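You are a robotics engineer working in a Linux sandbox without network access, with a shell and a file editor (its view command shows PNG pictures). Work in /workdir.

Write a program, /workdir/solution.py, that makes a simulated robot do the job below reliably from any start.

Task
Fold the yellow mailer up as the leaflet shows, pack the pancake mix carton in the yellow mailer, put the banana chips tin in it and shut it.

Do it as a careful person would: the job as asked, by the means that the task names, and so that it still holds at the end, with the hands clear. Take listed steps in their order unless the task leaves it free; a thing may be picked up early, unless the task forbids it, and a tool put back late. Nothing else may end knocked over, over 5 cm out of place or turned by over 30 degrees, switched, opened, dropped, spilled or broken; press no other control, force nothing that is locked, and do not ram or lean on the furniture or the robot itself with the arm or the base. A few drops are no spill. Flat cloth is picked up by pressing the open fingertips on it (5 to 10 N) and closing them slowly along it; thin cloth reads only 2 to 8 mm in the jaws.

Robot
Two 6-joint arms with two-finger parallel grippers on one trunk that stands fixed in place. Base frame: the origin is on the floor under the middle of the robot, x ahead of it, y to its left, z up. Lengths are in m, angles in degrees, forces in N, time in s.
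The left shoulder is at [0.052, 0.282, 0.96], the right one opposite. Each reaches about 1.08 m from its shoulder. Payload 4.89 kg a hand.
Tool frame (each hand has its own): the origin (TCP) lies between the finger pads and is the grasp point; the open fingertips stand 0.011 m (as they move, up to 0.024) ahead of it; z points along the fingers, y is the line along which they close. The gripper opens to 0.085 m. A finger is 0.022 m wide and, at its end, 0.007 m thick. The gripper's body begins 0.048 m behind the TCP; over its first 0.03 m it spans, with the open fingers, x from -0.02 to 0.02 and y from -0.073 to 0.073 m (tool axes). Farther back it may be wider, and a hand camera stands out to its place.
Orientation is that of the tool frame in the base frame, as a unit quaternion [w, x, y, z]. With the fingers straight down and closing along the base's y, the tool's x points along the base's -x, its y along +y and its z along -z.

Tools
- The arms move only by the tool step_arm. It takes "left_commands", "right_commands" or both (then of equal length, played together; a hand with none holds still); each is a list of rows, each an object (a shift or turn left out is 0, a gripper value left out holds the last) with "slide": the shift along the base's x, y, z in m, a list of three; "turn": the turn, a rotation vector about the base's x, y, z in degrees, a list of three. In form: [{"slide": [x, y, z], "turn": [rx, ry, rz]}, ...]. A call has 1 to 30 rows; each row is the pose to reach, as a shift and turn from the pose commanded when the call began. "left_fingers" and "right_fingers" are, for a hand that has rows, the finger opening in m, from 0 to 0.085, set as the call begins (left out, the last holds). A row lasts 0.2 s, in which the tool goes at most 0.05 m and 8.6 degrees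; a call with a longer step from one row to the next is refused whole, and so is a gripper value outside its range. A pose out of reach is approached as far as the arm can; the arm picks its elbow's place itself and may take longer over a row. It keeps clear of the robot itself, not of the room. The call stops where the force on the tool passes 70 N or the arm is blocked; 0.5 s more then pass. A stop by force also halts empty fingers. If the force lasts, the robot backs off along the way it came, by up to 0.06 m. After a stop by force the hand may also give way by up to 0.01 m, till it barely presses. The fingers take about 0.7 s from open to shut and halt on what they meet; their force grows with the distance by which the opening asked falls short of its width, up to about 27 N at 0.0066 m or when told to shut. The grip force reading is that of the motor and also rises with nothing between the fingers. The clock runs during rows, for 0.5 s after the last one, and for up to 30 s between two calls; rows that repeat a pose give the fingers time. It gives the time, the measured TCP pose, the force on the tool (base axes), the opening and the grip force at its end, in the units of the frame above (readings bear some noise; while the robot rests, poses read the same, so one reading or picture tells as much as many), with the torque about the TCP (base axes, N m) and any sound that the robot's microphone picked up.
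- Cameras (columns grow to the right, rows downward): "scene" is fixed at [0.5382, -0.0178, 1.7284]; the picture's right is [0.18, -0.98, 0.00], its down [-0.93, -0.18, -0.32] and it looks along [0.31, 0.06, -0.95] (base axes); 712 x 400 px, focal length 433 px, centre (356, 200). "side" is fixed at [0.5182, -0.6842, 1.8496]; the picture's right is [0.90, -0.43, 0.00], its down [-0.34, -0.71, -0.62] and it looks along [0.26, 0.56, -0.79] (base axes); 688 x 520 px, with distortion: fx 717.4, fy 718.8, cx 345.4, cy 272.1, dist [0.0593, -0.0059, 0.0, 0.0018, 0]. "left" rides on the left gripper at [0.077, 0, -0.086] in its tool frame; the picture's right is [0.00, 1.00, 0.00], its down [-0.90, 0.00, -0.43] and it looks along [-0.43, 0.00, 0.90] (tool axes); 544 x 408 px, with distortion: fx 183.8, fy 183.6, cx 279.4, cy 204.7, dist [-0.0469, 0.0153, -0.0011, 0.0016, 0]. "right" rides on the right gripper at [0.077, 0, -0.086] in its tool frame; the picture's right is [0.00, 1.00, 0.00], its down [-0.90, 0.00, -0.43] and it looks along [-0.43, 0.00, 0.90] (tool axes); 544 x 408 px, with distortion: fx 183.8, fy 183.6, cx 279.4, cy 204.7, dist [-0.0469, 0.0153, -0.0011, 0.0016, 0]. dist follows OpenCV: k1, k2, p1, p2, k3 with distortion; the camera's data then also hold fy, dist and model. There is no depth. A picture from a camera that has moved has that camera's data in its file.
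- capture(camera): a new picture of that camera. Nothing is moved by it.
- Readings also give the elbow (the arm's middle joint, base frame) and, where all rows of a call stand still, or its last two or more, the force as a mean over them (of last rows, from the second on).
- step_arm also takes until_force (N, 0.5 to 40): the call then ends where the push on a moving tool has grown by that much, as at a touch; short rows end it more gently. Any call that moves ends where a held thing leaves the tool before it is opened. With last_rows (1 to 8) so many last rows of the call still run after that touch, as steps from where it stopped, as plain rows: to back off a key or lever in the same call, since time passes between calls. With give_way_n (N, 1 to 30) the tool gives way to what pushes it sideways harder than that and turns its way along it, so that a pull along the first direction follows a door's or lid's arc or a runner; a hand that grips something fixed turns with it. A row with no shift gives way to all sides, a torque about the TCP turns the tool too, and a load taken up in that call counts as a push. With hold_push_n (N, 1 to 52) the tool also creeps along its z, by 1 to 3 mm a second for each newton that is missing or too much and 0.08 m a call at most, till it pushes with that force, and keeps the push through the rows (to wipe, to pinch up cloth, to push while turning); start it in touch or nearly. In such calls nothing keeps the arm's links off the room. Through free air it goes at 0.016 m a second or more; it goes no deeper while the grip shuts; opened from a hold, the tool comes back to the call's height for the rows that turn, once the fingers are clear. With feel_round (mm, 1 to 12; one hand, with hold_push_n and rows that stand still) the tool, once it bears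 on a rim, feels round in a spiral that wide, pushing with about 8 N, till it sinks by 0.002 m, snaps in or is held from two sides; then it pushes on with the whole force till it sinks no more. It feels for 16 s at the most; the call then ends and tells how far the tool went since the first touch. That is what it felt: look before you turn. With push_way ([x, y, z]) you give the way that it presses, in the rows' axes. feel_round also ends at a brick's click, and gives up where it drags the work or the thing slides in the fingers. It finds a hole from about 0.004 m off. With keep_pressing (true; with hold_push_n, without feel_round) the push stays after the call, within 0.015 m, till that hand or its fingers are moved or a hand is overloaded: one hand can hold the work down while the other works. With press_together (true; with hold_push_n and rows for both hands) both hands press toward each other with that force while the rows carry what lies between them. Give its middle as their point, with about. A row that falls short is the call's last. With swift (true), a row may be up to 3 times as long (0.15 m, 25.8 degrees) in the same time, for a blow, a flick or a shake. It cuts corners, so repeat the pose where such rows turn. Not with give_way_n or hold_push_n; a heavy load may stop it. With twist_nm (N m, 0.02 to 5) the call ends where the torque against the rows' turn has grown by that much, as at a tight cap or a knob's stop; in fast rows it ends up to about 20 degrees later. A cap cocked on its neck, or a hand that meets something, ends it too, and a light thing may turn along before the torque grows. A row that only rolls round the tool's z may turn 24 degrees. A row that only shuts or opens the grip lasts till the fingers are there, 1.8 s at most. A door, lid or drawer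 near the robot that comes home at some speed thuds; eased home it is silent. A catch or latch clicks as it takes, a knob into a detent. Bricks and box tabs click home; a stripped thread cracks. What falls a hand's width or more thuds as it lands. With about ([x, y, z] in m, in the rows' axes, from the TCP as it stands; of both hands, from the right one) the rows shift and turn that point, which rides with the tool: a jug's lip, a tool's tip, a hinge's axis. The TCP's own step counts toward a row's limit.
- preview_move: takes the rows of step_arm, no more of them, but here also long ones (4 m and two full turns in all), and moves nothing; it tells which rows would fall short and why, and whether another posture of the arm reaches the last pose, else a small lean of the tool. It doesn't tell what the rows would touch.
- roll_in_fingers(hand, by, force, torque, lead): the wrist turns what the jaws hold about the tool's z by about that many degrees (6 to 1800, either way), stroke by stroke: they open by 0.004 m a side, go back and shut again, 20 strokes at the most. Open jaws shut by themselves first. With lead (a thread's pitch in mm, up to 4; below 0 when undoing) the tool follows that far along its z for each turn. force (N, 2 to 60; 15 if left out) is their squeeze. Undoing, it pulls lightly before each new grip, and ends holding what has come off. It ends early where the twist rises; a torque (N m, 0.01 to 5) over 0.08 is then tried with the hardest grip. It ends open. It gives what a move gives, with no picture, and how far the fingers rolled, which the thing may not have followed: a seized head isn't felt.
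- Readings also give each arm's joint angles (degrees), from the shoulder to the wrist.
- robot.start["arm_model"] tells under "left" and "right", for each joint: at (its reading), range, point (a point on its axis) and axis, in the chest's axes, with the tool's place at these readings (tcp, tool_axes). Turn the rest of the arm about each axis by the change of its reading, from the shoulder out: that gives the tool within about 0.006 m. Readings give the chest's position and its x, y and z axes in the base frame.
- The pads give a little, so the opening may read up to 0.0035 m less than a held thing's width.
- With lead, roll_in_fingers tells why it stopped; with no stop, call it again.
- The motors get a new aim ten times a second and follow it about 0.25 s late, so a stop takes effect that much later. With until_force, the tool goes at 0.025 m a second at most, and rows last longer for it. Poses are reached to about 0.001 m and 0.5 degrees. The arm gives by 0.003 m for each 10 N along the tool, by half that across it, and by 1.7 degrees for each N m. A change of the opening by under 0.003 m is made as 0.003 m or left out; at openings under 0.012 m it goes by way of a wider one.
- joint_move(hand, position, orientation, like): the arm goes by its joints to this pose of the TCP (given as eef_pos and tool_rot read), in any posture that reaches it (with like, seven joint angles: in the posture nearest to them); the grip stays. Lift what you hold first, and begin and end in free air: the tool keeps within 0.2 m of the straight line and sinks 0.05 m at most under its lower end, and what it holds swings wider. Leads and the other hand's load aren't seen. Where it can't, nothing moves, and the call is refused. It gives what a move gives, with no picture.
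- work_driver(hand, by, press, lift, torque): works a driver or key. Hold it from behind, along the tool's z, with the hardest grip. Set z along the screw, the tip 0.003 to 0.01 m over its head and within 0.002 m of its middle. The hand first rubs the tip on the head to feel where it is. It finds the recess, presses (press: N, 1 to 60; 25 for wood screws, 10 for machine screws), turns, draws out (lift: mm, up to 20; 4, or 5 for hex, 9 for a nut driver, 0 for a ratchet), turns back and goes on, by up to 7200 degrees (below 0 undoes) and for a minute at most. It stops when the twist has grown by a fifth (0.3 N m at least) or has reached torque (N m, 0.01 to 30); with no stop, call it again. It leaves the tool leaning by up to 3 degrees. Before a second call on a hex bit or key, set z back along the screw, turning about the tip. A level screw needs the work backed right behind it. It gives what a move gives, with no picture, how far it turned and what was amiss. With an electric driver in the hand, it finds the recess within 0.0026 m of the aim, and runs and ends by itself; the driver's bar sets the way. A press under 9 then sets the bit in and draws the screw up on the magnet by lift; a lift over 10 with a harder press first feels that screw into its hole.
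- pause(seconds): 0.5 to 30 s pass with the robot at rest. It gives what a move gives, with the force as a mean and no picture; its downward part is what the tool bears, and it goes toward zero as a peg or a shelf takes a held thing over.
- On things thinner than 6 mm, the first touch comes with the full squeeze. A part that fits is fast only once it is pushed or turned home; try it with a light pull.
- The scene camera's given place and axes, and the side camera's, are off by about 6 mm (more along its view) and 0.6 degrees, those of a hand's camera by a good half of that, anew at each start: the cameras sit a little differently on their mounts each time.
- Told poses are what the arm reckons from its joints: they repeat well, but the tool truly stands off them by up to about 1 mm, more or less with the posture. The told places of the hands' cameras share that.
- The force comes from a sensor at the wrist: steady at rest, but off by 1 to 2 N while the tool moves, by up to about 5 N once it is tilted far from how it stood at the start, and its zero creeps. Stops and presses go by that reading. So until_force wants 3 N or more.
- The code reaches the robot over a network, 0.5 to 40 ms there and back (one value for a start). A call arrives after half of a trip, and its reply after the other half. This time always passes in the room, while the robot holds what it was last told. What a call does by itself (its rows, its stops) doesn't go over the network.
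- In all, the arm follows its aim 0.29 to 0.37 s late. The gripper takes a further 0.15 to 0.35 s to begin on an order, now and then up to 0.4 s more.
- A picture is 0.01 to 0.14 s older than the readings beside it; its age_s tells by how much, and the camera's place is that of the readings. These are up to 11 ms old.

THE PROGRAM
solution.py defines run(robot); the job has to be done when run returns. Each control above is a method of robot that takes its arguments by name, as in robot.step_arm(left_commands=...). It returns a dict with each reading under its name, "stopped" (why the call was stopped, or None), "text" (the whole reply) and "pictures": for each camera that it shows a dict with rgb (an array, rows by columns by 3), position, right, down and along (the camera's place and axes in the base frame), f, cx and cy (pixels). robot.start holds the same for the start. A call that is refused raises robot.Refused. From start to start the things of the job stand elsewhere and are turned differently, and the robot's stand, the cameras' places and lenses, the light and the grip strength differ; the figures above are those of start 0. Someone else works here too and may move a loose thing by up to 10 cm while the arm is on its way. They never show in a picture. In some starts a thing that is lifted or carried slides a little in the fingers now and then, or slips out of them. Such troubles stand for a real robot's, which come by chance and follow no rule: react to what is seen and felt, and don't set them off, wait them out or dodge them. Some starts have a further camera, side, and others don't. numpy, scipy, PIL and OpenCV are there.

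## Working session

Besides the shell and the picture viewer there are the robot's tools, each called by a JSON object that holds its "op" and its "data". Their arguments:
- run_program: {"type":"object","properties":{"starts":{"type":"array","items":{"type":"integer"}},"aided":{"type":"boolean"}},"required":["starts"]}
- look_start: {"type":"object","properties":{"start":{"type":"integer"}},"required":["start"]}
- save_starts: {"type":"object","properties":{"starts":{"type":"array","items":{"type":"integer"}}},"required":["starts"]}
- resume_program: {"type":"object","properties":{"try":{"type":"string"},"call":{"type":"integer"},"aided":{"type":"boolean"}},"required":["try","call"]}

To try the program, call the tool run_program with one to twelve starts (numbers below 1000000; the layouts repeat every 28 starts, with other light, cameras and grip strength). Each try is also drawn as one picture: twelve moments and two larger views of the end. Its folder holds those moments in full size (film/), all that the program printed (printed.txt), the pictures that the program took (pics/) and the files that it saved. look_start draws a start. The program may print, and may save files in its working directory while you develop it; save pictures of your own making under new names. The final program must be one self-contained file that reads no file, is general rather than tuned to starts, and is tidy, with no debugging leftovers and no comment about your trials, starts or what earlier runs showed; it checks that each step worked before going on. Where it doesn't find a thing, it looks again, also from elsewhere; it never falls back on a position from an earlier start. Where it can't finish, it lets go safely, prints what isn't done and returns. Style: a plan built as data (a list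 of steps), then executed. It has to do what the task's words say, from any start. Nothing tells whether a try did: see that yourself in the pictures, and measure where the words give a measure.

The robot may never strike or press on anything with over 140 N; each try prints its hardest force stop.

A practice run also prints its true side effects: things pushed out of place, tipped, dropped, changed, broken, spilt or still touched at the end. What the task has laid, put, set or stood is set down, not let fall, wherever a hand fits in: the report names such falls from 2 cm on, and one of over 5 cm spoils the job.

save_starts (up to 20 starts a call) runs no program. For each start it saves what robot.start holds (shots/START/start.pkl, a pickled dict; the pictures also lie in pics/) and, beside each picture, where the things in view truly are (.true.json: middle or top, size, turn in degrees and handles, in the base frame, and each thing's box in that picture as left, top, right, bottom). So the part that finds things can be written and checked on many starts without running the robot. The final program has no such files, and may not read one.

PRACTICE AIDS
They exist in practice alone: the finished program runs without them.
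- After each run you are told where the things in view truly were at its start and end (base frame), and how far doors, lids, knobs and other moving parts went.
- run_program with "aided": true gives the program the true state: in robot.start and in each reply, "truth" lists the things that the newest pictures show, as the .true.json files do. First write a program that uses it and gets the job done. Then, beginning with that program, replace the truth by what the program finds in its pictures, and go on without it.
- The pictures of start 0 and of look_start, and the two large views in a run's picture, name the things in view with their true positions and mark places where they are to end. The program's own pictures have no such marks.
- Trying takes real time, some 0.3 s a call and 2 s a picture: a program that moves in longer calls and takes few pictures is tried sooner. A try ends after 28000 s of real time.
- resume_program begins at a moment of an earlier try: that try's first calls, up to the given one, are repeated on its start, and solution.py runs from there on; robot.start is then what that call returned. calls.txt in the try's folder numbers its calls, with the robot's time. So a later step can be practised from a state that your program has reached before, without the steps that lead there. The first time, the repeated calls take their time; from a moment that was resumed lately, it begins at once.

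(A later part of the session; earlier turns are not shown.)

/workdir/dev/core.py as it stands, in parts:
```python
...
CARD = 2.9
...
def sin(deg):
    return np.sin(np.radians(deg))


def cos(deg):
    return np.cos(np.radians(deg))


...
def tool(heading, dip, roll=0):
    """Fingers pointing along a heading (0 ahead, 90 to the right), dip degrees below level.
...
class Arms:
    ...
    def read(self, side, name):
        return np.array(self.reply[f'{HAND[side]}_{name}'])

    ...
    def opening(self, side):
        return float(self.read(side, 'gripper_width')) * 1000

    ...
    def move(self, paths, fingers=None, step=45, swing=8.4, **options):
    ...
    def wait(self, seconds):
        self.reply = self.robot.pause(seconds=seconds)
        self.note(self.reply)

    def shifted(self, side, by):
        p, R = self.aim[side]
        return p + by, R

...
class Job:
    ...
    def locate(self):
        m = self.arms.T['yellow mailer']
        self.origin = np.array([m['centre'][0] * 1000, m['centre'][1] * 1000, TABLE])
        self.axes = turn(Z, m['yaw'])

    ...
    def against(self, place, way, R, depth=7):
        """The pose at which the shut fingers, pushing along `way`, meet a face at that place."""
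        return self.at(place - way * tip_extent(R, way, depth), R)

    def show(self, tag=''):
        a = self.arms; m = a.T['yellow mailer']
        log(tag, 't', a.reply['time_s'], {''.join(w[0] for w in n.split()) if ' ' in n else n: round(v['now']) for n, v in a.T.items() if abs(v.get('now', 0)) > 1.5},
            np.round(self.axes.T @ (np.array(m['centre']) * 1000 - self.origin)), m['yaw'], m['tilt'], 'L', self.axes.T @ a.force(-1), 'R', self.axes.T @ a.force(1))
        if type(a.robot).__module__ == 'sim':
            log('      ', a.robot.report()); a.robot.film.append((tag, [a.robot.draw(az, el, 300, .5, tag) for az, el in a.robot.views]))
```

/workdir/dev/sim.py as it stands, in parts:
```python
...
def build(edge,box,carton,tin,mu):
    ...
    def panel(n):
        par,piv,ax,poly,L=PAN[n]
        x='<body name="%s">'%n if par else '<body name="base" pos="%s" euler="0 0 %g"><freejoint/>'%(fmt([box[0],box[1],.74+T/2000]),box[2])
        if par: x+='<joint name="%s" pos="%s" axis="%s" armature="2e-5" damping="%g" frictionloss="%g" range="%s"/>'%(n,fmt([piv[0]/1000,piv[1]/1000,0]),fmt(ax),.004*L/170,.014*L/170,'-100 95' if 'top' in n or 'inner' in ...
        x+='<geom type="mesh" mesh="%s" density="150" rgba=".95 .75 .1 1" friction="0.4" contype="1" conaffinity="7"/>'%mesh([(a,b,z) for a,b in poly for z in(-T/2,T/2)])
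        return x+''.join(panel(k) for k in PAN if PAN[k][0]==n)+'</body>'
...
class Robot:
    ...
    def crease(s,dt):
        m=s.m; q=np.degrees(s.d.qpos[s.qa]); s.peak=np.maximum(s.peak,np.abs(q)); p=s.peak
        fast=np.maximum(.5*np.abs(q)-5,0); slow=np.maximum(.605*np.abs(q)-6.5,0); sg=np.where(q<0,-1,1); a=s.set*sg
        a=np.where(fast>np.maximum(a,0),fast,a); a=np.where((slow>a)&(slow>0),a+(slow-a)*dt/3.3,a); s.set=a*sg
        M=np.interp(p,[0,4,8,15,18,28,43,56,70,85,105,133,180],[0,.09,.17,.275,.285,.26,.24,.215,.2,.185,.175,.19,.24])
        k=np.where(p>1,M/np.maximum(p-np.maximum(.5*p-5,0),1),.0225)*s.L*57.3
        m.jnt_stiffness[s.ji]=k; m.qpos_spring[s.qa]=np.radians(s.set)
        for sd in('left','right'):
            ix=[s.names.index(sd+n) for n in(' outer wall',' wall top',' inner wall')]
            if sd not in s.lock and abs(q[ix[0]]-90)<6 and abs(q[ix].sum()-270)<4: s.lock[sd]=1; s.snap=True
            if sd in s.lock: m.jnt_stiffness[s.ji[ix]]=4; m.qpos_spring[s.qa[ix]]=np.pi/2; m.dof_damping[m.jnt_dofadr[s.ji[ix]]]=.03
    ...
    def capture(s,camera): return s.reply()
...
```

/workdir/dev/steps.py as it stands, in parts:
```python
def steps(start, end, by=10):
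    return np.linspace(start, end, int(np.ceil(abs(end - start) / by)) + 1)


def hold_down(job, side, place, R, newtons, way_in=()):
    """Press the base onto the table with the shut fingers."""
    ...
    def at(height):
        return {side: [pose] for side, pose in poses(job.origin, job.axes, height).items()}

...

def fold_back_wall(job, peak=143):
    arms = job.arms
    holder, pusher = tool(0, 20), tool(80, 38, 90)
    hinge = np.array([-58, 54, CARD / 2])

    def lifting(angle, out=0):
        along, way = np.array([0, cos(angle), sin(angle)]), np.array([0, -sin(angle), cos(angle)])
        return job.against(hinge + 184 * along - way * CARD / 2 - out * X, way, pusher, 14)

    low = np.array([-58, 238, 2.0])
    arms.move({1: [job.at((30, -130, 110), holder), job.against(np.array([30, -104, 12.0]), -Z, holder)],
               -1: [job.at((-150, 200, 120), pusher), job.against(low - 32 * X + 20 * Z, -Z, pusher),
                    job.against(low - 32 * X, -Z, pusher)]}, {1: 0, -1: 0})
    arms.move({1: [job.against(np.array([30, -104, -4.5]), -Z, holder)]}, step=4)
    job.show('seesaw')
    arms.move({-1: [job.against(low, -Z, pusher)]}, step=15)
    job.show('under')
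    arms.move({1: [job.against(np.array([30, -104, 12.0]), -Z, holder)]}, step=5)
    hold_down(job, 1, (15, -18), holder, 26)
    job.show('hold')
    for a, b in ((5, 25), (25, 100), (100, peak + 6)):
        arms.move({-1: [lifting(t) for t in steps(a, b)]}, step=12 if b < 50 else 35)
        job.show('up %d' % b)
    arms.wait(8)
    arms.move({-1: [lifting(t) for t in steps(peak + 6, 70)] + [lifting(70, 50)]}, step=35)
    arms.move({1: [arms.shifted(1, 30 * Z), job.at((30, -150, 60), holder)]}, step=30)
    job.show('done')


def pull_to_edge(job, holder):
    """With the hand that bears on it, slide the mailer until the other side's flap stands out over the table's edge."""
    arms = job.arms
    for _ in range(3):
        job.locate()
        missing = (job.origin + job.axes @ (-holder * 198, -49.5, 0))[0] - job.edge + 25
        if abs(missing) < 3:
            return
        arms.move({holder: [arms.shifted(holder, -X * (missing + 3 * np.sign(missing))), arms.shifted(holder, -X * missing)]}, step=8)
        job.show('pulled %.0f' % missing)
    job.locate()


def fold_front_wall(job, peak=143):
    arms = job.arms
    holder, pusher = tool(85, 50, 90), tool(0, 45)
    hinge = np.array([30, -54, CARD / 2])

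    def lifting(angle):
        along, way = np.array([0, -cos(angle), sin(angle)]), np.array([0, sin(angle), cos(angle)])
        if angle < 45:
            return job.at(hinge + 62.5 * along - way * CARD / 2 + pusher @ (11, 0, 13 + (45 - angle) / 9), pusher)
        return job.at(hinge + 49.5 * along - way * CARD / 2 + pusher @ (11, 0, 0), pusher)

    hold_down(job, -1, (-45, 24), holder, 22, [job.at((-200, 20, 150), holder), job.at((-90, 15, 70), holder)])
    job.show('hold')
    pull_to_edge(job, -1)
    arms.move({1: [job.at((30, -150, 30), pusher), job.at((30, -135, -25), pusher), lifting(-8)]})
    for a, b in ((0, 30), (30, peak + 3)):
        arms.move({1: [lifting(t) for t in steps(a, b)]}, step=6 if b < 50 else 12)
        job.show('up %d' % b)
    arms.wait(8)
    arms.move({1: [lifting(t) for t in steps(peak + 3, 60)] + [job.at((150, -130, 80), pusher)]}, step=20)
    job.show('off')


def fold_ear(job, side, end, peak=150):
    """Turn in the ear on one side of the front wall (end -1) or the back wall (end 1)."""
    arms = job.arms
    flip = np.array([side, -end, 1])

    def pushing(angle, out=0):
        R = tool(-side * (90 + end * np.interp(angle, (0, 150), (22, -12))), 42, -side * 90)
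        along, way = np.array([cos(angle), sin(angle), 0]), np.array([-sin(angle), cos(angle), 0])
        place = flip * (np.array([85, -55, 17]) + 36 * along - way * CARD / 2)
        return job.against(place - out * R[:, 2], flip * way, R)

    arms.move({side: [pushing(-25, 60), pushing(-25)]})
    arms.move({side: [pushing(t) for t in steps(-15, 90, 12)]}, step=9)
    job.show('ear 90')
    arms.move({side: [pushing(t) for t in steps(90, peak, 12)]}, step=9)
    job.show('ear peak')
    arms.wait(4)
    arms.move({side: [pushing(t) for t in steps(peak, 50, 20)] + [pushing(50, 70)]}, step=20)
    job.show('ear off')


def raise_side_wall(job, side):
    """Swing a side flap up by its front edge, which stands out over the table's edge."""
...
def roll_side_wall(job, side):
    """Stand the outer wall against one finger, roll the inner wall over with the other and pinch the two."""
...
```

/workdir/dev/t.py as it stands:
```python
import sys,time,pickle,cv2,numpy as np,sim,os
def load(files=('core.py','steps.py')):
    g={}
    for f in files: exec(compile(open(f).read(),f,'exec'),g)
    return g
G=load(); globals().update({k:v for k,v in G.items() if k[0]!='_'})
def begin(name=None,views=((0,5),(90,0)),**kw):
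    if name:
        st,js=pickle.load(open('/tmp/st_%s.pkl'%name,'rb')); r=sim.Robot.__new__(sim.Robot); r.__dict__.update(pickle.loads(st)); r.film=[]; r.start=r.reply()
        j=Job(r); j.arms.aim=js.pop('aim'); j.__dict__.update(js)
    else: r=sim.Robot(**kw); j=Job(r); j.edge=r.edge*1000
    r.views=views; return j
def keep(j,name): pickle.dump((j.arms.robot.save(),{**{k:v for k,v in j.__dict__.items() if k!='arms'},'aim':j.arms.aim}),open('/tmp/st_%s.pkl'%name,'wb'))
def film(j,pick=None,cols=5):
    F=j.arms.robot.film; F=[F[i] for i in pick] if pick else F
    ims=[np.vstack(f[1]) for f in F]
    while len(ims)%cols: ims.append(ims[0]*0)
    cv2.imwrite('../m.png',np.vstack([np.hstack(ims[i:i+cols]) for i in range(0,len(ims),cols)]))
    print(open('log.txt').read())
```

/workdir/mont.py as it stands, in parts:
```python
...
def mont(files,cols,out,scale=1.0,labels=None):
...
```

{"op": "run_program", "data": {"starts": [20], "aided": true}}

```text
start 20: the program ran to its end; ended at 152 s after 69 calls; force stops 0; side effects: kit box is still touched; kit box right inner is still touched; picture: runs/011_start20/film.png
truly, at the start (base frame, m): yellow mailer middle [0.753, -0.071, 0.741], turned -88.0 degrees; pancake mix carton middle [0.81, 0.355, 0.75], turned 113.0 degrees; yellow mailer inside top [0.757, -0.071, 0.743], turned -88.0 degrees; banana chips tin middle [0.873, -0.283, 0.749], turned -109.0 degrees; yellow mailer right inner wall middle [0.759, -0.26, 0.741], turned to 0.0 degrees (shut 90.0, open 0.0); yellow mailer right front ear middle [0.672, -0.182, 0.741], turned to -0.0 degrees (shut 90.0, open 0.0); yellow mailer right wall top middle [0.758, -0.226, 0.741], turned to 0.0 degrees (shut 90.0, open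 0.0); yellow mailer right outer wall middle [0.757, -0.191, 0.741], turned to -0.0 degrees (shut 90.0, open 0.0); yellow mailer front wall middle [0.668, -0.074, 0.741], turned to -0.0 degrees (shut 90.0, open 0.0); yellow mailer right back ear middle [0.841, -0.177, 0.741], turned to 0.0 degrees (shut 90.0, open 0.0); yellow mailer left inner wall middle [0.747, 0.118, 0.741], turned to 0.0 degrees (shut 90.0, open 0.0); yellow mailer left front ear middle [0.666, 0.035, 0.741], turned to -0.0 degrees (shut 90.0, open 0.0); yellow mailer left wall top middle [0.748, 0.084, 0.741], turned to 0.0 degrees (shut 90.0, open 0.0); yellow mailer left outer wall middle [0.749, 0.049, 0.741], turned to -0.0 degrees (shut 90.0, open 0.0); yellow mailer back wall middle [0.839, -0.068, 0.741], turned to -0.0 degrees (shut 90.0, open 0.0); yellow mailer right lid wing middle [0.926, -0.166, 0.741], turned to 0.0 degrees (shut 90.0, open 0.0)
truly, at the end (base frame, m): yellow mailer middle [0.683, 0.015, 0.741], turned -90.0 degrees; pancake mix carton middle [0.81, 0.355, 0.75], turned 113.0 degrees; yellow mailer inside top [0.687, 0.015, 0.743], turned -90.0 degrees; banana chips tin middle [0.873, -0.283, 0.749], turned -109.0 degrees; yellow mailer right wall top middle [0.683, -0.072, 0.807], turned to 41.0 degrees (shut 90.0, open 0.0); yellow mailer right inner wall middle [0.683, -0.054, 0.783], turned to 109.0 degrees (shut 90.0, open 0.0); yellow mailer right outer wall middle [0.683, -0.074, 0.773], turned to 89.2 degrees (shut 90.0, open 0.0); yellow mailer right front ear middle [0.646, -0.07, 0.776], turned to 89.3 degrees (shut 90.0, open 0.0); yellow mailer right back ear middle [0.723, -0.071, 0.777], turned to 89.2 degrees (shut 90.0, open 0.0); yellow mailer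 left back ear middle [0.747, 0.123, 0.77], turned to -1.1 degrees (shut 90.0, open 0.0); yellow mailer left outer wall middle [0.684, 0.135, 0.742], turned to 0.0 degrees (shut 90.0, open 0.0); yellow mailer back wall middle [0.746, 0.014, 0.772], turned to 73.2 degrees (shut 90.0, open 0.0); yellow mailer left front ear middle [0.623, 0.124, 0.771], turned to -1.0 degrees (shut 90.0, open 0.0); yellow mailer left wall top middle [0.684, 0.17, 0.742], turned to -0.0 degrees (shut 90.0, open 0.0); yellow mailer front wall middle [0.623, 0.015, 0.772], turned to 78.6 degrees (shut 90.0, open 0.0); yellow mailer right lid wing middle [0.766, -0.086, 0.853], turned to 0.0 degrees (shut 90.0, open 0.0)
truly, parts that move: yellow mailer right inner wall turns from 90 (shut) to 0 (open) degrees: 0 at the start, 0 to 116.9 on the way, 109 at the end; yellow mailer right front ear turns from 90 (shut) to 0 (open) degrees: -0 at the start, -10.4 to 148.2 on the way, 89.3 at the end; yellow mailer right wall top turns from 90 (shut) to 0 (open) degrees: 0 at the start, 0 to 61.4 on the way, 41 at the end; yellow mailer right outer wall turns from 90 (shut) to 0 (open) degrees: -0 at the start, -0 to 93.3 on the way, 89.2 at the end; yellow mailer front wall turns from 90 (shut) to 0 (open) degrees: -0 at the start, -3 to 139.9 on the way, 78.6 at the end; yellow mailer right back ear turns from 90 (shut) to 0 (open) degrees: 0 at the start, -4.7 to 142.8 on the way, 89.2 at the end; yellow mailer left inner wall turns from 90 (shut) to 0 (open) degrees: 0 at the start, 0 to 0 on the way, -0 at the end; yellow mailer left front ear turns from 90 (shut) to 0 (open) degrees: -0 at the start, -10.4 to -0 on the way, -1 at the end
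```

```bash
cd /workdir; cat runs/011_start20/log.txt; ls runs/011_start20/pics
```

```text
press t 5.9 {} [0. 0. 2.] -88.0 0 L [-0.2 -1.5  6.7] R [-0.7 -0.6  8.7]
slid t 8.8 {} [-81. -38.   1.] -89.0 0 L [2.4 1.6 6.6] R [1.8 1.2 7.9]
press t 15.4 {} [0. 1. 2.] -89.0 0 L [-0.4 -1.1  7.9] R [-0.7 -0.9  8.6]
slid t 18.3 {} [-8. -4.  2.] -90.0 0 L [3.3 0.5 7. ] R [2.4 1.8 7.7]
seesaw t 24.3 {'fw': -3} [0. 0. 7.] -90.0 6 L [ 0.2  1.6 -0.5] R [-2.1  2.9  2.3]
under t 25.5 {'fw': -3} [ 1. -0.  8.] -91.0 6 L [ 0.   1.2 -0.7] R [-2.5  2.1  1.9]
hold t 31.0 {'bw': 6, 'lid': 4} [ 1. -0.  1.] -91.0 0 L [-0.5  1.6 -1.2] R [-0.7  2.5 23.3]
up 25 t 33.1 {'bw': 20, 'lid': 11} [2. 1. 1.] -92.0 0 L [-2.3  1.  -2.5] R [-1.1  3.  23.3]
up 100 t 36.5 {'bw': 94, 'lid': 10} [2. 1. 1.] -92.0 0 L [0.  1.9 0. ] R [-1.1  3.  23.6]
up 149 t 38.3 {'rbe': -4, 'bw': 137, 'lbe': -4, 'lid': 17, 'tf': 3} [2. 1. 1.] -92.0 0 L [0.6 4.6 2.1] R [-1.1  2.7 22.7]
done t 51.6 {'bw': 79, 'lid': 6} [ 2. -0.  2.] -92.0 0 L [ 0.4  0.5 -0.2] R [-2.   3.   0.8]
hold t 58.1 {'bw': 76, 'lid': 6} [-0.  1.  1.] -92.0 0 L [-1.  -4.7 19.4] R [-1.8  2.8  0.7]
pulled 21 t 59.5 {'bw': 75, 'lid': 5} [ -0. -17.   1.] -91.0 0 L [-1.   5.6 17.3] R [-1.9  2.7  0.6]
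pulled 7 t 60.8 {'bw': 74, 'lid': 5} [ 0. -7.  1.] -91.0 0 L [-1.1  4.6 17.9] R [-1.8  2.8  0.7]
up 30 t 65.0 {'fw': 29, 'bw': 74, 'lid': 5} [1. 0. 2.] -91.0 0 L [-1.2  3.9 18.1] R [-1.4  0.1 -3.2]
up 146 t 68.2 {'rfe': -6, 'fw': 138, 'lfe': -6, 'bw': 74, 'lid': 5} [1. 0. 1.] -91.0 0 L [-1.   5.2 17.3] R [ 0.5 -8.2 10.8]
off t 80.8 {'fw': 83, 'bw': 74, 'lid': 5} [1. 0. 1.] -91.0 0 L [-1.5  4.5 18. ] R [-1.2  1.9  0.6]
ear 90 t 88.2 {'rfe': 89, 'fw': 86, 'bw': 74, 'lid': 5} [0. 0. 1.] -91.0 0 L [-1.4  4.5 18.1] R [ 1.5 -1.   1.4]
ear peak t 90.1 {'rfe': 148, 'fw': 80, 'bw': 74, 'lid': 5} [0. 0. 1.] -91.0 0 L [-1.6  4.3 18.2] R [ 1.1 -0.5  0.8]
ear off t 97.3 {'rfe': 86, 'fw': 79, 'bw': 74, 'lid': 5} [0. 0. 1.] -91.0 0 L [-2.   3.9 18.1] R [-0.6 -1.   1.1]
ear 90 t 103.0 {'rfe': 86, 'fw': 79, 'rbe': 88, 'bw': 77, 'lid': 5} [0. 0. 1.] -91.0 0 L [-1.   4.2 17.7] R [ 1.4 -1.1  2. ]
ear peak t 104.9 {'rfe': 86, 'fw': 79, 'rbe': 143, 'bw': 72, 'lid': 5} [0. 0. 1.] -91.0 0 L [-0.9  3.9 17.9] R [ 0.6 -1.4  2.1]
ear off t 112.1 {'rfe': 86, 'fw': 79, 'rbe': 82, 'bw': 72, 'lid': 5} [0. 0. 1.] -91.0 0 L [-1.8  3.5 18. ] R [-0.4 -1.2  1. ]
side 30 t 118.0 {'riw': 5, 'rfe': 86, 'rwt': 6, 'row': 28, 'fw': 79, 'rbe': 82, 'bw': 72, 'lid': 5} [-0.  1.  1.] -91.0 0 L [-0.9  3.6 18. ] R [-0.3  0.7 -0.4]
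side 70 t 120.1 {'riw': 6, 'rfe': 86, 'rwt': 6, 'row': 64, 'fw': 79, 'rbe': 82, 'bw': 72, 'lid': 5} [-0.  1.  1.] -90.0 0 L [-0.7  3.8 18.3] R [-0.2  1.8 -0.1]
side 92 t 121.6 {'riw': 6, 'rfe': 89, 'rwt': 6, 'row': 87, 'fw': 79, 'rbe': 82, 'bw': 72, 'lid': 5} [-0.  1.  1.] -90.0 0 L [-0.7  3.7 18.1] R [-0.3  2.   0.9]
side off t 127.5 {'rfe': 86, 'row': 46, 'fw': 79, 'rbe': 82, 'bw': 72, 'lid': 5} [-0.  1.  1.] -90.0 0 L [-0.7  3.7 17.9] R [-1.   2.   1.1]
open t 130.8 {'rfe': 86, 'row': 46, 'fw': 79, 'rbe': 82, 'bw': 72, 'lid': 5} [0. 0. 1.] -90.0 0 L [ 0.4  4.  17.7] R [ 0.3 -0.8  1.3]
risen t 132.8 {'riw': 3, 'rfe': 88, 'rwt': 4, 'row': 86, 'fw': 79, 'rbe': 88, 'bw': 72, 'lid': 5} [0. 0. 1.] -90.0 0 L [-0.6  3.  18.5] R [ 0.9 -0.9  1.1]
roll 45 t 134.7 {'riw': 13, 'rfe': 106, 'rwt': 24, 'row': 93, 'fw': 79, 'rbe': 100, 'bw': 72, 'lid': 5} [0. 0. 1.] -90.0 0 L [-0.4  3.7 17.7] R [ 2.1 -1.6  3.1]
roll 90 t 136.6 {'riw': 28, 'rfe': 104, 'rwt': 61, 'row': 93, 'fw': 79, 'rbe': 105, 'bw': 72, 'lid': 5} [0. 0. 1.] -90.0 0 L [-0.2  3.8 17.7] R [ 0.7 -0.1  4.8]
upright t 138.2 {'riw': 64, 'rfe': 102, 'rwt': 54, 'row': 92, 'fw': 79, 'rbe': 103, 'bw': 72, 'lid': 5} [0. 0. 1.] -90.0 0 L [ 0.5  3.4 18. ] R [0.  0.3 2.4]
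w 46 t 139.9 {'riw': 82, 'rfe': 89, 'rwt': 53, 'row': 89, 'fw': 79, 'rbe': 92, 'bw': 72, 'lid': 5} [0. 0. 1.] -90.0 0 L [-0.8  3.2 18. ] R [0.2 0.5 2.8]
w 36 t 141.0 {'riw': 96, 'rfe': 89, 'rwt': 48, 'row': 89, 'fw': 79, 'rbe': 90, 'bw': 72, 'lid': 5} [0. 0. 1.] -90.0 0 L [-0.4  3.4 18. ] R [ 0.3 -0.   4.7]
w 27 t 142.7 {'riw': 108, 'rfe': 89, 'rwt': 42, 'row': 89, 'fw': 79, 'rbe': 89, 'bw': 72, 'lid': 5} [0. 0. 1.] -90.0 0 L [-0.7  3.4 17.9] R [-3.8 -1.   5.2]
w 19 t 144.4 {'riw': 114, 'rfe': 89, 'rwt': 41, 'row': 90, 'fw': 79, 'rbe': 89, 'bw': 72, 'lid': 5} [0. 0. 1.] -90.0 0 L [ 0.3  3.3 17.9] R [-8.   0.   4.1]
w 13 t 146.3 {'riw': 117, 'rfe': 90, 'rwt': 43, 'row': 90, 'fw': 79, 'rbe': 89, 'bw': 72, 'lid': 5} [ 1. -1.  1.] -90.0 0 L [ 1.7  1.6 18.9] R [-9.   0.7  3.8]
pinched w=20.9 t 147.7 {'riw': 117, 'rfe': 90, 'rwt': 44, 'row': 90, 'fw': 79, 'rbe': 89, 'bw': 73, 'lid': 5} [ 1. -1.  1.] -90.0 0 L [ 1.9  1.6 18.9] R [-10.7   0.9   3.7]
let go t 149.9 {'riw': 109, 'rfe': 89, 'rwt': 40, 'row': 89, 'fw': 79, 'rbe': 89, 'bw': 73, 'lid': 5} [ 1. -1.  1.] -90.0 0 L [ 1.7  1.7 18.9] R [-3.1  0.8  3.4]
later t 152.4 {'riw': 109, 'rfe': 89, 'rwt': 41, 'row': 89, 'fw': 79, 'rbe': 89, 'bw': 73, 'lid': 5} [ 1. -1.  1.] -90.0 0 L [ 1.8  1.7 18.9] R [-3.5  0.5  4.4]
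000_left.json
000_left.png
000_right.json
000_right.png
000_scene.json
000_scene.png
000_side.json
000_side.png
085_side.json
085_side.png
086_right.json
086_right.png
089_side.json
089_side.png
090_right.json
090_right.png
```

```bash
cd /workdir; tail -12 runs/011_start20/calls.txt | cut -c1-150; python -c "
import cv2;from mont import mont
a=cv2.imread('runs/011_start20/pics/085_side.png');b=cv2.imread('runs/011_start20/pics/090_right.png')
mont([a,cv2.resize(b,(693,520))],2,'m.png')"
```

```text
58 139.9 s step_arm
59 141.0 s step_arm
60 142.7 s step_arm
61 144.4 s step_arm
62 146.3 s step_arm
63 147.7 s step_arm
64 147.8 s capture
65 147.8 s capture
66 149.9 s step_arm
67 152.4 s pause
68 152.4 s capture
69 152.4 s capture
```

View /workdir/m.png

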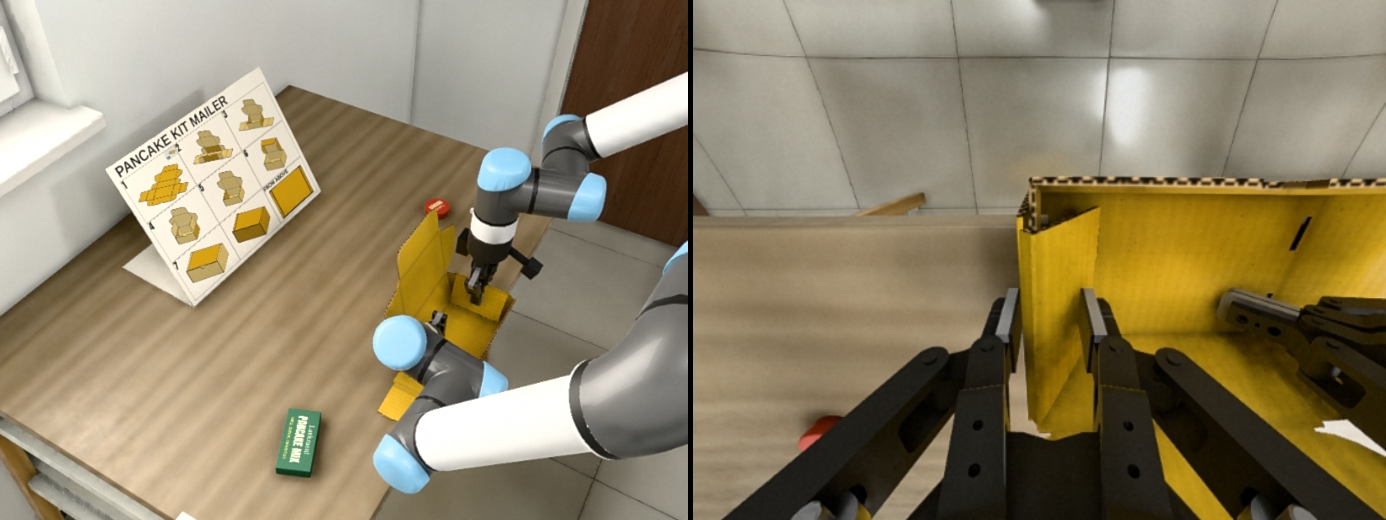

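```bash
cd /workdir/dev; cat > main.py <<'E'


def run(robot):
    j = Job(robot); j.edge = 655; a = j.arms
    j.show('start')
    for i in range(5):
        a.move({1: [a.shifted(1, -3 * Z)] * 3}); j.show('down w=%.1f' % a.opening(1))
    a.move({}, {1: 30}); j.show('let go')
    a.move({1: [a.shifted(1, 8 * Z)]}); a.move({}, {1: 0}); j.show('again w=%.1f' % a.opening(1))
    for i in range(5):
        a.move({1: [a.shifted(1, -3 * Z)] * 3}); j.show('down w=%.1f' % a.opening(1))
    a.move({}, {1: 40}); j.show('let go')
    robot.capture(camera='right')
E
cat core.py steps.py main.py > ../solution.py
```

```text
(no output)
```

{"op": "resume_program", "data": {"try": "runs/011_start20", "call": 63, "aided": true}}

```text
start 20: the program ran to its end; ended at 170 s after 15 calls; force stops 0; side effects: kit box is still touched; kit box left dust is still touched; kit box right inner is still touched; picture: runs/012_start20/film.png
truly, at the start (base frame, m): yellow mailer middle [0.753, -0.071, 0.741], turned -88.0 degrees; pancake mix carton middle [0.81, 0.355, 0.75], turned 113.0 degrees; yellow mailer inside top [0.757, -0.071, 0.743], turned -88.0 degrees; banana chips tin middle [0.873, -0.283, 0.749], turned -109.0 degrees; yellow mailer right inner wall middle [0.759, -0.26, 0.741], turned to 0.0 degrees (shut 90.0, open 0.0); yellow mailer right front ear middle [0.672, -0.182, 0.741], turned to -0.0 degrees (shut 90.0, open 0.0); yellow mailer right wall top middle [0.758, -0.226, 0.741], turned to 0.0 degrees (shut 90.0, open 0.0); yellow mailer right outer wall middle [0.757, -0.191, 0.741], turned to -0.0 degrees (shut 90.0, open 0.0); yellow mailer front wall middle [0.668, -0.074, 0.741], turned to -0.0 degrees (shut 90.0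, open 0.0); yellow mailer right back ear middle [0.841, -0.177, 0.741], turned to 0.0 degrees (shut 90.0, open 0.0); yellow mailer left inner wall middle [0.747, 0.118, 0.741], turned to 0.0 degrees (shut 90.0, open 0.0); yellow mailer left front ear middle [0.666, 0.035, 0.741], turned to -0.0 degrees (shut 90.0, open 0.0); yellow mailer left wall top middle [0.748, 0.084, 0.741], turned to 0.0 degrees (shut 90.0, open 0.0); yellow mailer left outer wall middle [0.749, 0.049, 0.741], turned to -0.0 degrees (shut 90.0, open 0.0); yellow mailer back wall middle [0.839, -0.068, 0.741], turned to -0.0 degrees (shut 90.0, open 0.0); yellow mailer right lid wing middle [0.926, -0.166, 0.741], turned to 0.0 degrees (shut 90.0, open 0.0)
truly, at the end (base frame, m): yellow mailer middle [0.683, 0.014, 0.741], turned -90.0 degrees; pancake mix carton middle [0.81, 0.355, 0.75], turned 113.0 degrees; yellow mailer inside top [0.687, 0.014, 0.743], turned -90.0 degrees; banana chips tin middle [0.873, -0.283, 0.749], turned -109.0 degrees; yellow mailer right inner wall middle [0.683, -0.059, 0.781], turned to 112.9 degrees (shut 90.0, open 0.0); yellow mailer right outer wall middle [0.683, -0.075, 0.773], turned to 89.5 degrees (shut 90.0, open 0.0); yellow mailer right wall top middle [0.683, -0.073, 0.807], turned to 45.3 degrees (shut 90.0, open 0.0); yellow mailer right back ear middle [0.719, -0.072, 0.776], turned to 89.4 degrees (shut 90.0, open 0.0); yellow mailer right front ear middle [0.647, -0.071, 0.775], turned to 89.4 degrees (shut 90.0, open 0.0); yellow mailer left back ear middle [0.744, 0.122, 0.771], turned to -1.1 degrees (shut 90.0, open 0.0); yellow mailer left outer wall middle [0.684, 0.134, 0.742], turned to 0.0 degrees (shut 90.0, open 0.0); yellow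 mailer back wall middle [0.743, 0.013, 0.773], turned to 78.8 degrees (shut 90.0, open 0.0); yellow mailer left front ear middle [0.624, 0.123, 0.771], turned to -1.0 degrees (shut 90.0, open 0.0); yellow mailer left wall top middle [0.684, 0.169, 0.742], turned to -0.0 degrees (shut 90.0, open 0.0); yellow mailer right lid wing middle [0.756, -0.087, 0.856], turned to 0.0 degrees (shut 90.0, open 0.0); yellow mailer front wall middle [0.624, 0.014, 0.772], turned to 80.0 degrees (shut 90.0, open 0.0)
truly, parts that move: yellow mailer right inner wall turns from 90 (shut) to 0 (open) degrees: 0 at the start, 0 to 124.1 on the way, 112.9 at the end; yellow mailer right front ear turns from 90 (shut) to 0 (open) degrees: -0 at the start, -10.4 to 148.2 on the way, 89.4 at the end; yellow mailer right wall top turns from 90 (shut) to 0 (open) degrees: 0 at the start, 0 to 61.4 on the way, 45.3 at the end; yellow mailer right outer wall turns from 90 (shut) to 0 (open) degrees: -0 at the start, -0 to 93.3 on the way, 89.5 at the end; yellow mailer front wall turns from 90 (shut) to 0 (open) degrees: -0 at the start, -3 to 139.9 on the way, 80 at the end; yellow mailer right back ear turns from 90 (shut) to 0 (open) degrees: 0 at the start, -4.7 to 142.8 on the way, 89.4 at the end; yellow mailer left inner wall turns from 90 (shut) to 0 (open) degrees: 0 at the start, 0 to 0 on the way, -0 at the end; yellow mailer left front ear turns from 90 (shut) to 0 (open) degrees: -0 at the start, -10.4 to -0 on the way, -1 at the end
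```

```bash
cd /workdir; cat $(ls -d runs/* | tail -1)/log.txt
```

```text
start t 147.7 {'rwt': 44, 'riw': 117, 'row': 90, 'rfe': 90, 'rbe': 89, 'bw': 73, 'fw': 79} [0. 0. 1.] -90.0 0 L [ 1.9  1.6 18.9] R [-10.7   0.9   3.7]
down w=20.3 t 149.3 {'rwt': 45, 'riw': 117, 'row': 90, 'rfe': 90, 'rbe': 89, 'bw': 73, 'fw': 79} [0. 0. 1.] -90.0 0 L [ 2.   2.1 18.5] R [-10.1  -0.6   9.5]
down w=18.0 t 150.6 {'rwt': 47, 'riw': 118, 'row': 90, 'rfe': 90, 'rbe': 90, 'bw': 73, 'fw': 79} [0. 0. 1.] -90.0 0 L [ 1.9  2.3 18.4] R [-6.5 -2.  13.9]
down w=17.1 t 151.9 {'rwt': 49, 'riw': 118, 'row': 90, 'rfe': 90, 'rbe': 90, 'bw': 74, 'fw': 79} [0. 0. 1.] -90.0 0 L [ 1.9  2.6 18.1] R [-5.2 -3.3 18.7]
down w=16.8 t 153.1 {'rwt': 51, 'riw': 117, 'row': 90, 'rfe': 90, 'rbe': 90, 'bw': 74, 'fw': 79} [0. 0. 1.] -90.0 0 L [ 1.9  3.1 17.7] R [-2.2 -5.3 25.2]
down w=9.6 t 155.1 {'rwt': 55, 'riw': 124, 'row': 90, 'rfe': 90, 'rbe': 90, 'bw': 74, 'fw': 79} [0. 0. 1.] -90.0 0 L [ 1.7  3.3 17.4] R [ 1.8 -7.1 30.3]
let go t 157.6 {'rwt': 42, 'riw': 114, 'row': 90, 'rfe': 89, 'rbe': 89, 'bw': 75, 'fw': 79} [0. 0. 1.] -90.0 0 L [ 1.8  1.7 19. ] R [-5.9  0.5  6.4]
again w=9.6 t 160.3 {'rwt': 54, 'riw': 124, 'row': 90, 'rfe': 90, 'rbe': 90, 'bw': 76, 'fw': 80} [ 2. -0.  1.] -90.0 0 L [ 2.1  1.3 18.7] R [-1.1 -0.5  6.5]
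down w=9.3 t 161.6 {'rwt': 56, 'riw': 123, 'row': 90, 'rfe': 90, 'rbe': 90, 'bw': 76, 'fw': 80} [ 2. -0.  1.] -90.0 0 L [ 2.   1.5 18.4] R [ 5.6 -2.4 11.1]
down w=9.3 t 162.8 {'rwt': 56, 'riw': 123, 'row': 90, 'rfe': 90, 'rbe': 90, 'bw': 77, 'fw': 80} [ 2. -0.  1.] -90.0 0 L [ 2.   1.9 17.9] R [ 6.4 -4.2 17.5]
down w=9.3 t 164.1 {'rwt': 57, 'riw': 123, 'row': 90, 'rfe': 90, 'rbe': 90, 'bw': 77, 'fw': 80} [ 1. -0.  1.] -90.0 0 L [ 1.8  2.3 17.5] R [ 9.6 -6.4 24.1]
down w=9.3 t 165.4 {'rwt': 57, 'riw': 122, 'row': 90, 'rfe': 90, 'rbe': 90, 'bw': 78, 'fw': 80} [ 1. -0.  1.] -90.0 0 L [ 1.9  2.5 17.1] R [ 8.  -7.8 30.1]
down w=9.3 t 166.6 {'rwt': 58, 'riw': 122, 'row': 90, 'rfe': 90, 'rbe': 90, 'bw': 78, 'fw': 80} [ 1. -0.  1.] -90.0 0 L [ 1.8  2.8 16.7] R [ 8.8 -9.6 36.5]
let go t 169.8 {'rwt': 45, 'riw': 113, 'row': 90, 'rfe': 89, 'rbe': 89, 'bw': 79, 'fw': 80} [ 1. -0.  1.] -90.0 0 L [ 1.7  0.3 19. ] R [-1.6  0.   0.6]
```

```bash
cd /workdir/dev; python - <<'E'
s=open('steps.py').read()
a=s.index("def fold_back_wall"); b=s.index("def pull_to_edge")
s=s[:a]+'''def fold_back_wall(job, peak=153):
    arms = job.arms
    holder, pusher = tool(0, 19), tool(80, 38, 90)

    def lifting(angle, inward=0.0, out=0):
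        """On the tuck flap's edge, or that share of the way from there to the back wall."""
        along, way = np.array([0, cos(angle), sin(angle)]), np.array([0, -sin(angle), cos(angle)])
        R = tool(80 + 25 * min(1, 3 * inward), 38 + 22 * min(1, 3 * inward), 90)
        place = np.array([-58 + 18 * inward - out, 54, CARD / 2]) + (184 - 134 * inward) * along - way * CARD / 2
        return job.against(place, way, R, 14)

    low = np.array([-58, 238, 2.0])
    arms.move({1: [job.at((30, -130, 110), holder), job.against(np.array([30, -104, 12.0]), -Z, holder)],
               -1: [job.at((-150, 200, 120), pusher), job.against(low - 32 * X + 20 * Z, -Z, pusher),
                    job.against(low - 32 * X, -Z, pusher)]}, {1: 0, -1: 0})
    arms.move({1: [job.against(np.array([30, -104, -4.5]), -Z, holder)]}, step=4)
    job.show('seesaw')
    arms.move({-1: [job.against(low, -Z, pusher)]}, step=15)
    arms.move({1: [job.against(np.array([30, -104, 12.0]), -Z, holder)]}, step=5)
    hold_down(job, 1, (15, -20), holder, 26)
    job.show('hold')
    arms.move({-1: [lifting(t) for t in steps(5, 25)]}, step=12)
    arms.move({-1: [lifting(t) for t in steps(35, 135)]}, step=35)
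    job.show('up')
    job.locate()
    arms.move({-1: [lifting(135, t) for t in steps(0, 1, 0.12)]}, step=20)
    job.show('slid')
    arms.move({-1: [lifting(t, 1) for t in steps(135, peak + 5, 5)]}, step=5)
    job.show('peak')
    arms.wait(8)
    job.show('held')
    arms.move({-1: [lifting(t, 1) for t in steps(peak + 5, 132)] + [lifting(132, t) for t in steps(1, 0, 0.12)]}, step=20)
    arms.move({-1: [lifting(t) for t in steps(132, 80)] + [lifting(80, out=50)]}, step=35)
    job.show('off')
    arms.move({1: [arms.shifted(1, 30 * Z), job.at((30, -150, 60), holder)]}, step=30)
    job.show('done')


'''+s[b:]
s=s.replace("def fold_front_wall(job, peak=143):","def fold_front_wall(job, peak=153):")
s=s.replace("holder, pusher = tool(85, 50, 90), tool(0, 45)\n    hinge = np.array([30,","holder, pusher = tool(90, 41, 90), tool(0, 45)\n    hinge = np.array([24,")
s=s.replace("hold_down(job, -1, (-45, 24), holder, 22, [job.at((-200, 20, 150), holder), job.at((-90, 15, 70), holder)])","hold_down(job, -1, (-62, 25), holder, 28, [job.at((-200, 10, 150), holder), job.at((-110, 15, 60), holder)])")
s=s.replace("(30, peak + 3))","(30, peak + 8))").replace("steps(peak + 3, 60)","steps(peak + 8, 60)")
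s=s.replace("[pushing(-25, 60), pushing(-25)]","[pushing(-45, 60), pushing(-45)]").replace("steps(-15, 90, 12)","steps(-35, 90, 12)")
s=s.replace("np.interp(angle, (0, 150), (22, -12))","np.interp(angle, (-45, 0, 150), (45, 22, -12))")
s+='''    for i in range(3):
        arms.move({side: [arms.shifted(side, -2.5 * Z)] * 2}); job.show('down w=%.1f' % arms.opening(side))
'''
open('steps.py','w').write(s)
s=open('sim.py').read()
s=s.replace("'-100 95' if 'top' in n or 'inner' in n else '-100 180'","'-100 180'").replace("abs(q[ix].sum()-270)<4:","abs(q[ix].sum()-270)<4 and q[ix[1]]>75:")
open('sim.py','w').write(s)
E
cat > t1.py <<'E'
from t import *
j=begin(edge=.675,box=(.725,0.02,-90),carton=(.81,.36,113),tin=(.85,-.33),views=((0,20),(90,0)))
fold_back_wall(j); j.locate(); fold_front_wall(j); j.locate(); fold_ear(j,1,-1); fold_ear(j,1,1); keep(j,'ears')
raise_side_wall(j,1); j.locate(); keep(j,'raised'); roll_side_wall(j,1); keep(j,'rolled')
film(j,[2,3,4,6,8,11,12,13,16,-1])
E
python t1.py | cut -c1-190
```

```text
seesaw t 4.4 {'fw': -2} [-0. -0.  6.] -90.0 5 L [0. 0. 0.] R [0.  0.1 0.8]
       R.pad>fw 1 | arms 387 elbow 40 
hold t 9.6 {'bw': 4, 'lid': 3} [ 1. -0.  2.] -90.6 0 L [-0.1  0.5 -0.6] R [ 0.1  1.2 24.3]
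       R.pad>fw 1; L.follower>tf 0; L.pad>tf 1; R.pad>base 25 | arms 295 elbow 37 
up t 14.0 {'bw': 130, 'lid': 7} [2. 0. 2.] -91.8 0 L [-0.  -0.1  1.4] R [ 0.8  1.3 24.3]
       R.pad>base 33; L.pad>tf 4 | arms 181 elbow 37 
slid t 17.0 {'bw': 132} [-0. -1.  2.] -91.6 0 L [-0.3  0.2  4.4] R [ 0.5  0.1 23.8]
       R.pad>base 28; L.pad>tf 1; L.pad>lid 4; L.pad>bw 4 | arms 177 elbow 72 
peak t 18.6 {'bw': 148, 'lid': 2, 'rbe': -9, 'lbe': -9} [-1. -1.  1.] -90.8 0 L [-0.7  6.6 15.7] R [ 0.3 -1.  23.2]
       R.pad>base 25; L.pad>bw 18 | arms 161 elbow 72 
held t 26.6 {'bw': 146, 'rbe': -7, 'lbe': -7} [-2. -5.  2.] -87.0 0 L [-2.   2.2 15.2] R [ 0.6 -4.5 23.3]
       R.pad>base 24; L.pad>bw 17 | arms 1000 elbow 180 
off t 32.6 {'bw': 85} [-2. -5.  2.] -86.7 0 L [0. 0. 0.] R [ 0.4 -2.7 23.9]
       R.pad>base 27; L.pad>bw 14; L.pad>lid 3; L.pad>tf 1 | arms 161 elbow 72 
done t 34.2 {'bw': 85} [-2. -5.  2.] -86.7 0 L [0. 0. 0.] R [0. 0. 0.]
       R.pad>base 7 | arms 301 elbow 93 
hold t 39.6 {'bw': 83} [0. 0. 2.] -86.7 0 L [-1.6  0.1 28.7] R [0. 0. 0.]
       L.pad>base 30 | arms 257 elbow 81 
pulled 32 t 41.2 {'bw': 82} [ -1. -29.   2.] -85.8 0 L [ 0.3  3.2 26.2] R [0. 0. 0.]
       L.pad>base 37 | arms 239 elbow 92 
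pulled 6 t 42.2 {'bw': 82} [-0. -6.  2.] -85.6 0 L [-0.5  3.1 32.1] R [0. 0. 0.]
       L.pad>base 34 | arms 236 elbow 97 
up 30 t 46.0 {'fw': 29, 'bw': 81} [-0. -0.  2.] -85.5 0 L [-0.4  1.8 29. ] R [ 0.1 -3.7 -2.5]
       L.pad>base 32; R.pad>fw 9 | arms 221 elbow 115 
up 161 t 49.4 {'fw': 148, 'bw': 81, 'rfe': -8, 'lfe': -8} [0. 2. 1.] -84.2 0 L [-0.1  1.8 29.2] R [ -1.3 -12.9  29. ]
       L.pad>base 34; R.pad>fw 32 | arms 159 elbow 104 
off t 61.8 {'fw': 85, 'bw': 82} [0. 5. 2.] -82.4 0 L [ 1.6  2.  15.6] R [0. 0. 0.]
       L.pad>base 36; R.pad>fw 32 | arms 159 elbow 104 
ear 90 t 68.4 {'fw': 92, 'bw': 82, 'rfe': 86} [0. 2. 2.] -81.1 0 L [-0.9  1.4 27.3] R [1.4 0.5 1.2]
       L.pad>base 33; R.pad>rfe 3 | arms 287 elbow 95 
ear peak t 70.0 {'fw': 83, 'bw': 82, 'rfe': 146} [-0.  1.  2.] -81.8 0 L [-1.2  0.6 27.2] R [1.9 1.5 2.5]
       L.pad>base 36; R.pad>rfe 4 | arms 253 elbow 86 
ear off t 76.4 {'fw': 80, 'bw': 83, 'rfe': 80} [-1. -2.  2.] -83.8 0 L [-1.3 -0.6 28.7] R [0. 0. 0.]
       L.pad>base 36; R.pad>rfe 3 | arms 253 elbow 86 
ear 90 t 82.8 {'fw': 81, 'bw': 88, 'rfe': 79, 'rbe': 84} [-1. -3.  2.] -84.6 0 L [-1.3 -0.9 27. ] R [ 1.7 -0.4  1.6]
       L.pad>base 35; R.pad>rbe 3; L.palm>llw 1 | arms 300 elbow 2 right ARM LOW right fast joint right OUT OF REACH [1, 2, 3]
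ear peak t 84.4 {'fw': 81, 'bw': 81, 'rfe': 79, 'rbe': 151} [-1. -3.  2.] -84.3 0 L [-1.3 -0.4 26.1] R [ 2.1 -1.4  1.8]
       L.pad>base 28; R.pad>rbe 4; L.palm>llw 1 | arms 324 elbow 2 right ARM LOW right OUT OF REACH [3] right fast joint right OUT OF REACH [1, 2, 3]
ear off t 90.8 {'fw': 81, 'bw': 78, 'rfe': 78, 'rbe': 84} [-1. -1.  2.] -83.0 0 L [ 1.1  0.6 16. ] R [0. 0. 0.]
       L.pad>base 36; R.pad>rbe 3 | arms 406 elbow 132 right OUT OF REACH [3]
pulled 14 t 92.0 {'fw': 81, 'bw': 81, 'rfe': 78, 'rbe': 83} [ -1. -12.   2.] -82.4 0 L [ 0.1  2.7 26.9] R [0. 0. 0.]
       L.pad>base 32 | arms 504 elbow 99 
pulled 4 t 92.8 {'fw': 81, 'bw': 83, 'rfe': 78, 'rbe': 83} [-0. -3.  2.] -82.1 0 L [-0.6  3.  32.3] R [0. 0. 0.]
       L.pad>base 34 | arms 502 elbow 101 
side 30 t 98.2 {'fw': 81, 'bw': 84, 'rfe': 77, 'rbe': 82, 'row': 25, 'rwt': 5, 'riw': 4} [0. 1. 2.] -80.9 0 L [-0.5  1.9 29.6] R [ 1.1 -1.2 -1.3]
       L.pad>base 34; R.follower>riw 1; R.pad>riw 2 | arms 427 elbow 135 right OUT OF REACH [3]
side 70 t 100.0 {'fw': 80, 'bw': 82, 'rfe': 83, 'rbe': 84, 'row': 66, 'rwt': 4, 'riw': 3} [1. 4. 2.] -79.4 0 L [-0.2  3.3 27.9] R [ 1.7 -2.5  0.4]
       L.pad>base 34; R.pad>riw 5 | arms 459 elbow 141 right OUT OF REACH [3]
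side 92 t 101.2 {'fw': 80, 'bw': 82, 'rfe': 90, 'rbe': 90, 'row': 90, 'rwt': 4, 'riw': 3} [1. 3. 2.] -80.0 0 L [-0.1  2.1 26.2] R [ 1.4 -0.6  1.4]
       L.pad>base 30; R.pad>riw 2 | arms 465 elbow 142 right OUT OF REACH [3]
side off t 106.4 {'fw': 81, 'bw': 84, 'rfe': 80, 'rbe': 84, 'row': 47} [ 0. -0.  2.] -81.7 0 L [-0.2 -0.9 26.1] R [0. 0. 0.]
       L.pad>base 35; R.pad>riw 2 | arms 464 elbow 142 right OUT OF REACH [3]
open t 109.2 {'fw': 81, 'bw': 84, 'rfe': 80, 'rbe': 83, 'row': 47} [0. 0. 2.] -81.5 0 L [-0.3  0.2 25.9] R [0. 0. 0.]
       L.pad>base 35 | arms 474 elbow 146 right OUT OF REACH [3]
risen t 111.0 {'fw': 81, 'bw': 82, 'rfe': 88, 'rbe': 89, 'row': 86, 'rwt': 3, 'riw': 2} [0. 0. 2.] -81.6 0 L [-0.9 -0.2 29.2] R [ 1.3 -0.6  1. ]
       L.pad>base 36; R.pad>riw 1 | arms 454 elbow 145 right OUT OF REACH [3]
roll 45 t 112.6 {'fw': 81, 'bw': 81, 'rfe': 93, 'rbe': 94, 'row': 91, 'rwt': 28, 'riw': 13} [-0. -1.  2.] -82.4 0 L [-0.8 -1.  28.1] R [ 0.7 -1.4  5. ]
       L.pad>base 32; R.pad>riw 4 | arms 434 elbow 141 right OUT OF REACH [3]
roll 90 t 114.2 {'fw': 82, 'bw': 82, 'rfe': 92, 'rbe': 91, 'row': 89, 'rwt': 75, 'riw': 14} [-0. -1.  2.] -82.6 0 L [-0.5 -0.6 25.6] R [0.  2.4 4. ]
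       L.pad>base 34; R.pad>riw 5 | arms 436 elbow 142 right OUT OF REACH [3]
upright t 115.6 {'fw': 83, 'bw': 83, 'rfe': 98, 'rbe': 98, 'row': 91, 'rwt': 81, 'riw': 36} [-1. -1.  2.] -82.6 0 L [-0.5  0.1 23.5] R [0.  1.7 3.3]
       L.pad>base 32; R.pad>riw 5 | arms 485 elbow 152 right OUT OF REACH [3]
w 46 t 116.4 {'fw': 83, 'bw': 83, 'rfe': 89, 'rbe': 89, 'row': 88, 'rwt': 84, 'riw': 47} [-1. -1.  1.] -82.5 0 L [-1.7 -1.  30.6] R [ 1.5 -3.3  5.2]
       L.pad>base 32; R.pad>riw 4; R.pad>row 9 | arms 551 elbow 158 right OUT OF REACH [3]
w 36 t 117.2 {'fw': 84, 'bw': 84, 'rfe': 89, 'rbe': 89, 'row': 88, 'rwt': 86, 'riw': 57} [-1. -1.  2.] -82.5 0 L [-0.1  0.5 23.1] R [-1.2  1.6  3. ]
       L.pad>base 32; R.pad>row 12; R.pad>riw 4 | arms 551 elbow 158 right OUT OF REACH [3]
w 27 t 118.0 {'fw': 84, 'bw': 84, 'rfe': 89, 'rbe': 89, 'row': 89, 'rwt': 86, 'riw': 67} [-1. -1.  2.] -82.4 0 L [-0.7 -0.3 26.6] R [-0.2 -0.9  4.1]
       L.pad>base 33; R.pad>row 12; R.pad>riw 4 | arms 552 elbow 158 right OUT OF REACH [3]
w 19 t 118.8 {'fw': 84, 'bw': 84, 'rfe': 89, 'rbe': 89, 'row': 89, 'rwt': 86, 'riw': 78} [-0. -1.  2.] -82.4 0 L [-1.8 -1.1 30.4] R [ 0.4 -3.1  5. ]
       L.pad>base 32; R.pad>row 9; R.pad>riw 4 | arms 554 elbow 159 right OUT OF REACH [3]
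w 13 t 119.6 {'fw': 84, 'bw': 84, 'rfe': 89, 'rbe': 89, 'row': 89, 'rwt': 86, 'riw': 87} [-0. -1.  2.] -82.4 0 L [-0.6 -0.3 28.2] R [-1.1 -2.   4.1]
       L.pad>base 30; R.pad>row 7; R.pad>riw 5 | arms 555 elbow 159 right OUT OF REACH [3]
  SOUND ['sound: a click']
pinched w=9.1 t 120.8 {'fw': 85, 'bw': 85, 'rfe': 90, 'rbe': 90, 'row': 90, 'rwt': 90, 'riw': 90} [-0. -1.  2.] -82.2 0 L [-0.2 -0.1 28. ] R [ 0.7 -0.5 -2.8]
       L.pad>base 32; R.pad>row 37; R.pad>riw 37 | arms 555 elbow 159 right OUT OF REACH [3]
down w=9.1 t 121.6 {'fw': 85, 'bw': 85, 'rfe': 90, 'rbe': 90, 'row': 90, 'rwt': 90, 'riw': 90} [-0. -1.  2.] -82.1 0 L [ 0.  -0.4 25.4] R [ 0.6 -0.4  0. ]
       L.pad>base 31; R.pad>row 35; R.pad>riw 34 | arms 553 elbow 159 right OUT OF REACH [3]
down w=9.1 t 122.4 {'fw': 85, 'bw': 85, 'rfe': 90, 'rbe': 90, 'row': 90, 'rwt': 90, 'riw': 90} [-0. -1.  2.] -82.1 0 L [-0.3 -0.5 27.8] R [ 0.2 -2.6 12.2]
       L.pad>base 29; R.pad>row 34; R.pad>riw 36 | arms 551 elbow 158 right OUT OF REACH [3]
down w=9.1 t 123.2 {'fw': 85, 'bw': 85, 'rfe': 90, 'rbe': 90, 'row': 90, 'rwt': 90, 'riw': 90} [-0. -1.  1.] -82.1 0 L [ 0.5 -0.7 20.8] R [-0.1  5.2 11.8]
       L.pad>base 30; R.pad>row 34; R.pad>riw 35 | arms 549 elbow 158 right OUT OF REACH [3]
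```

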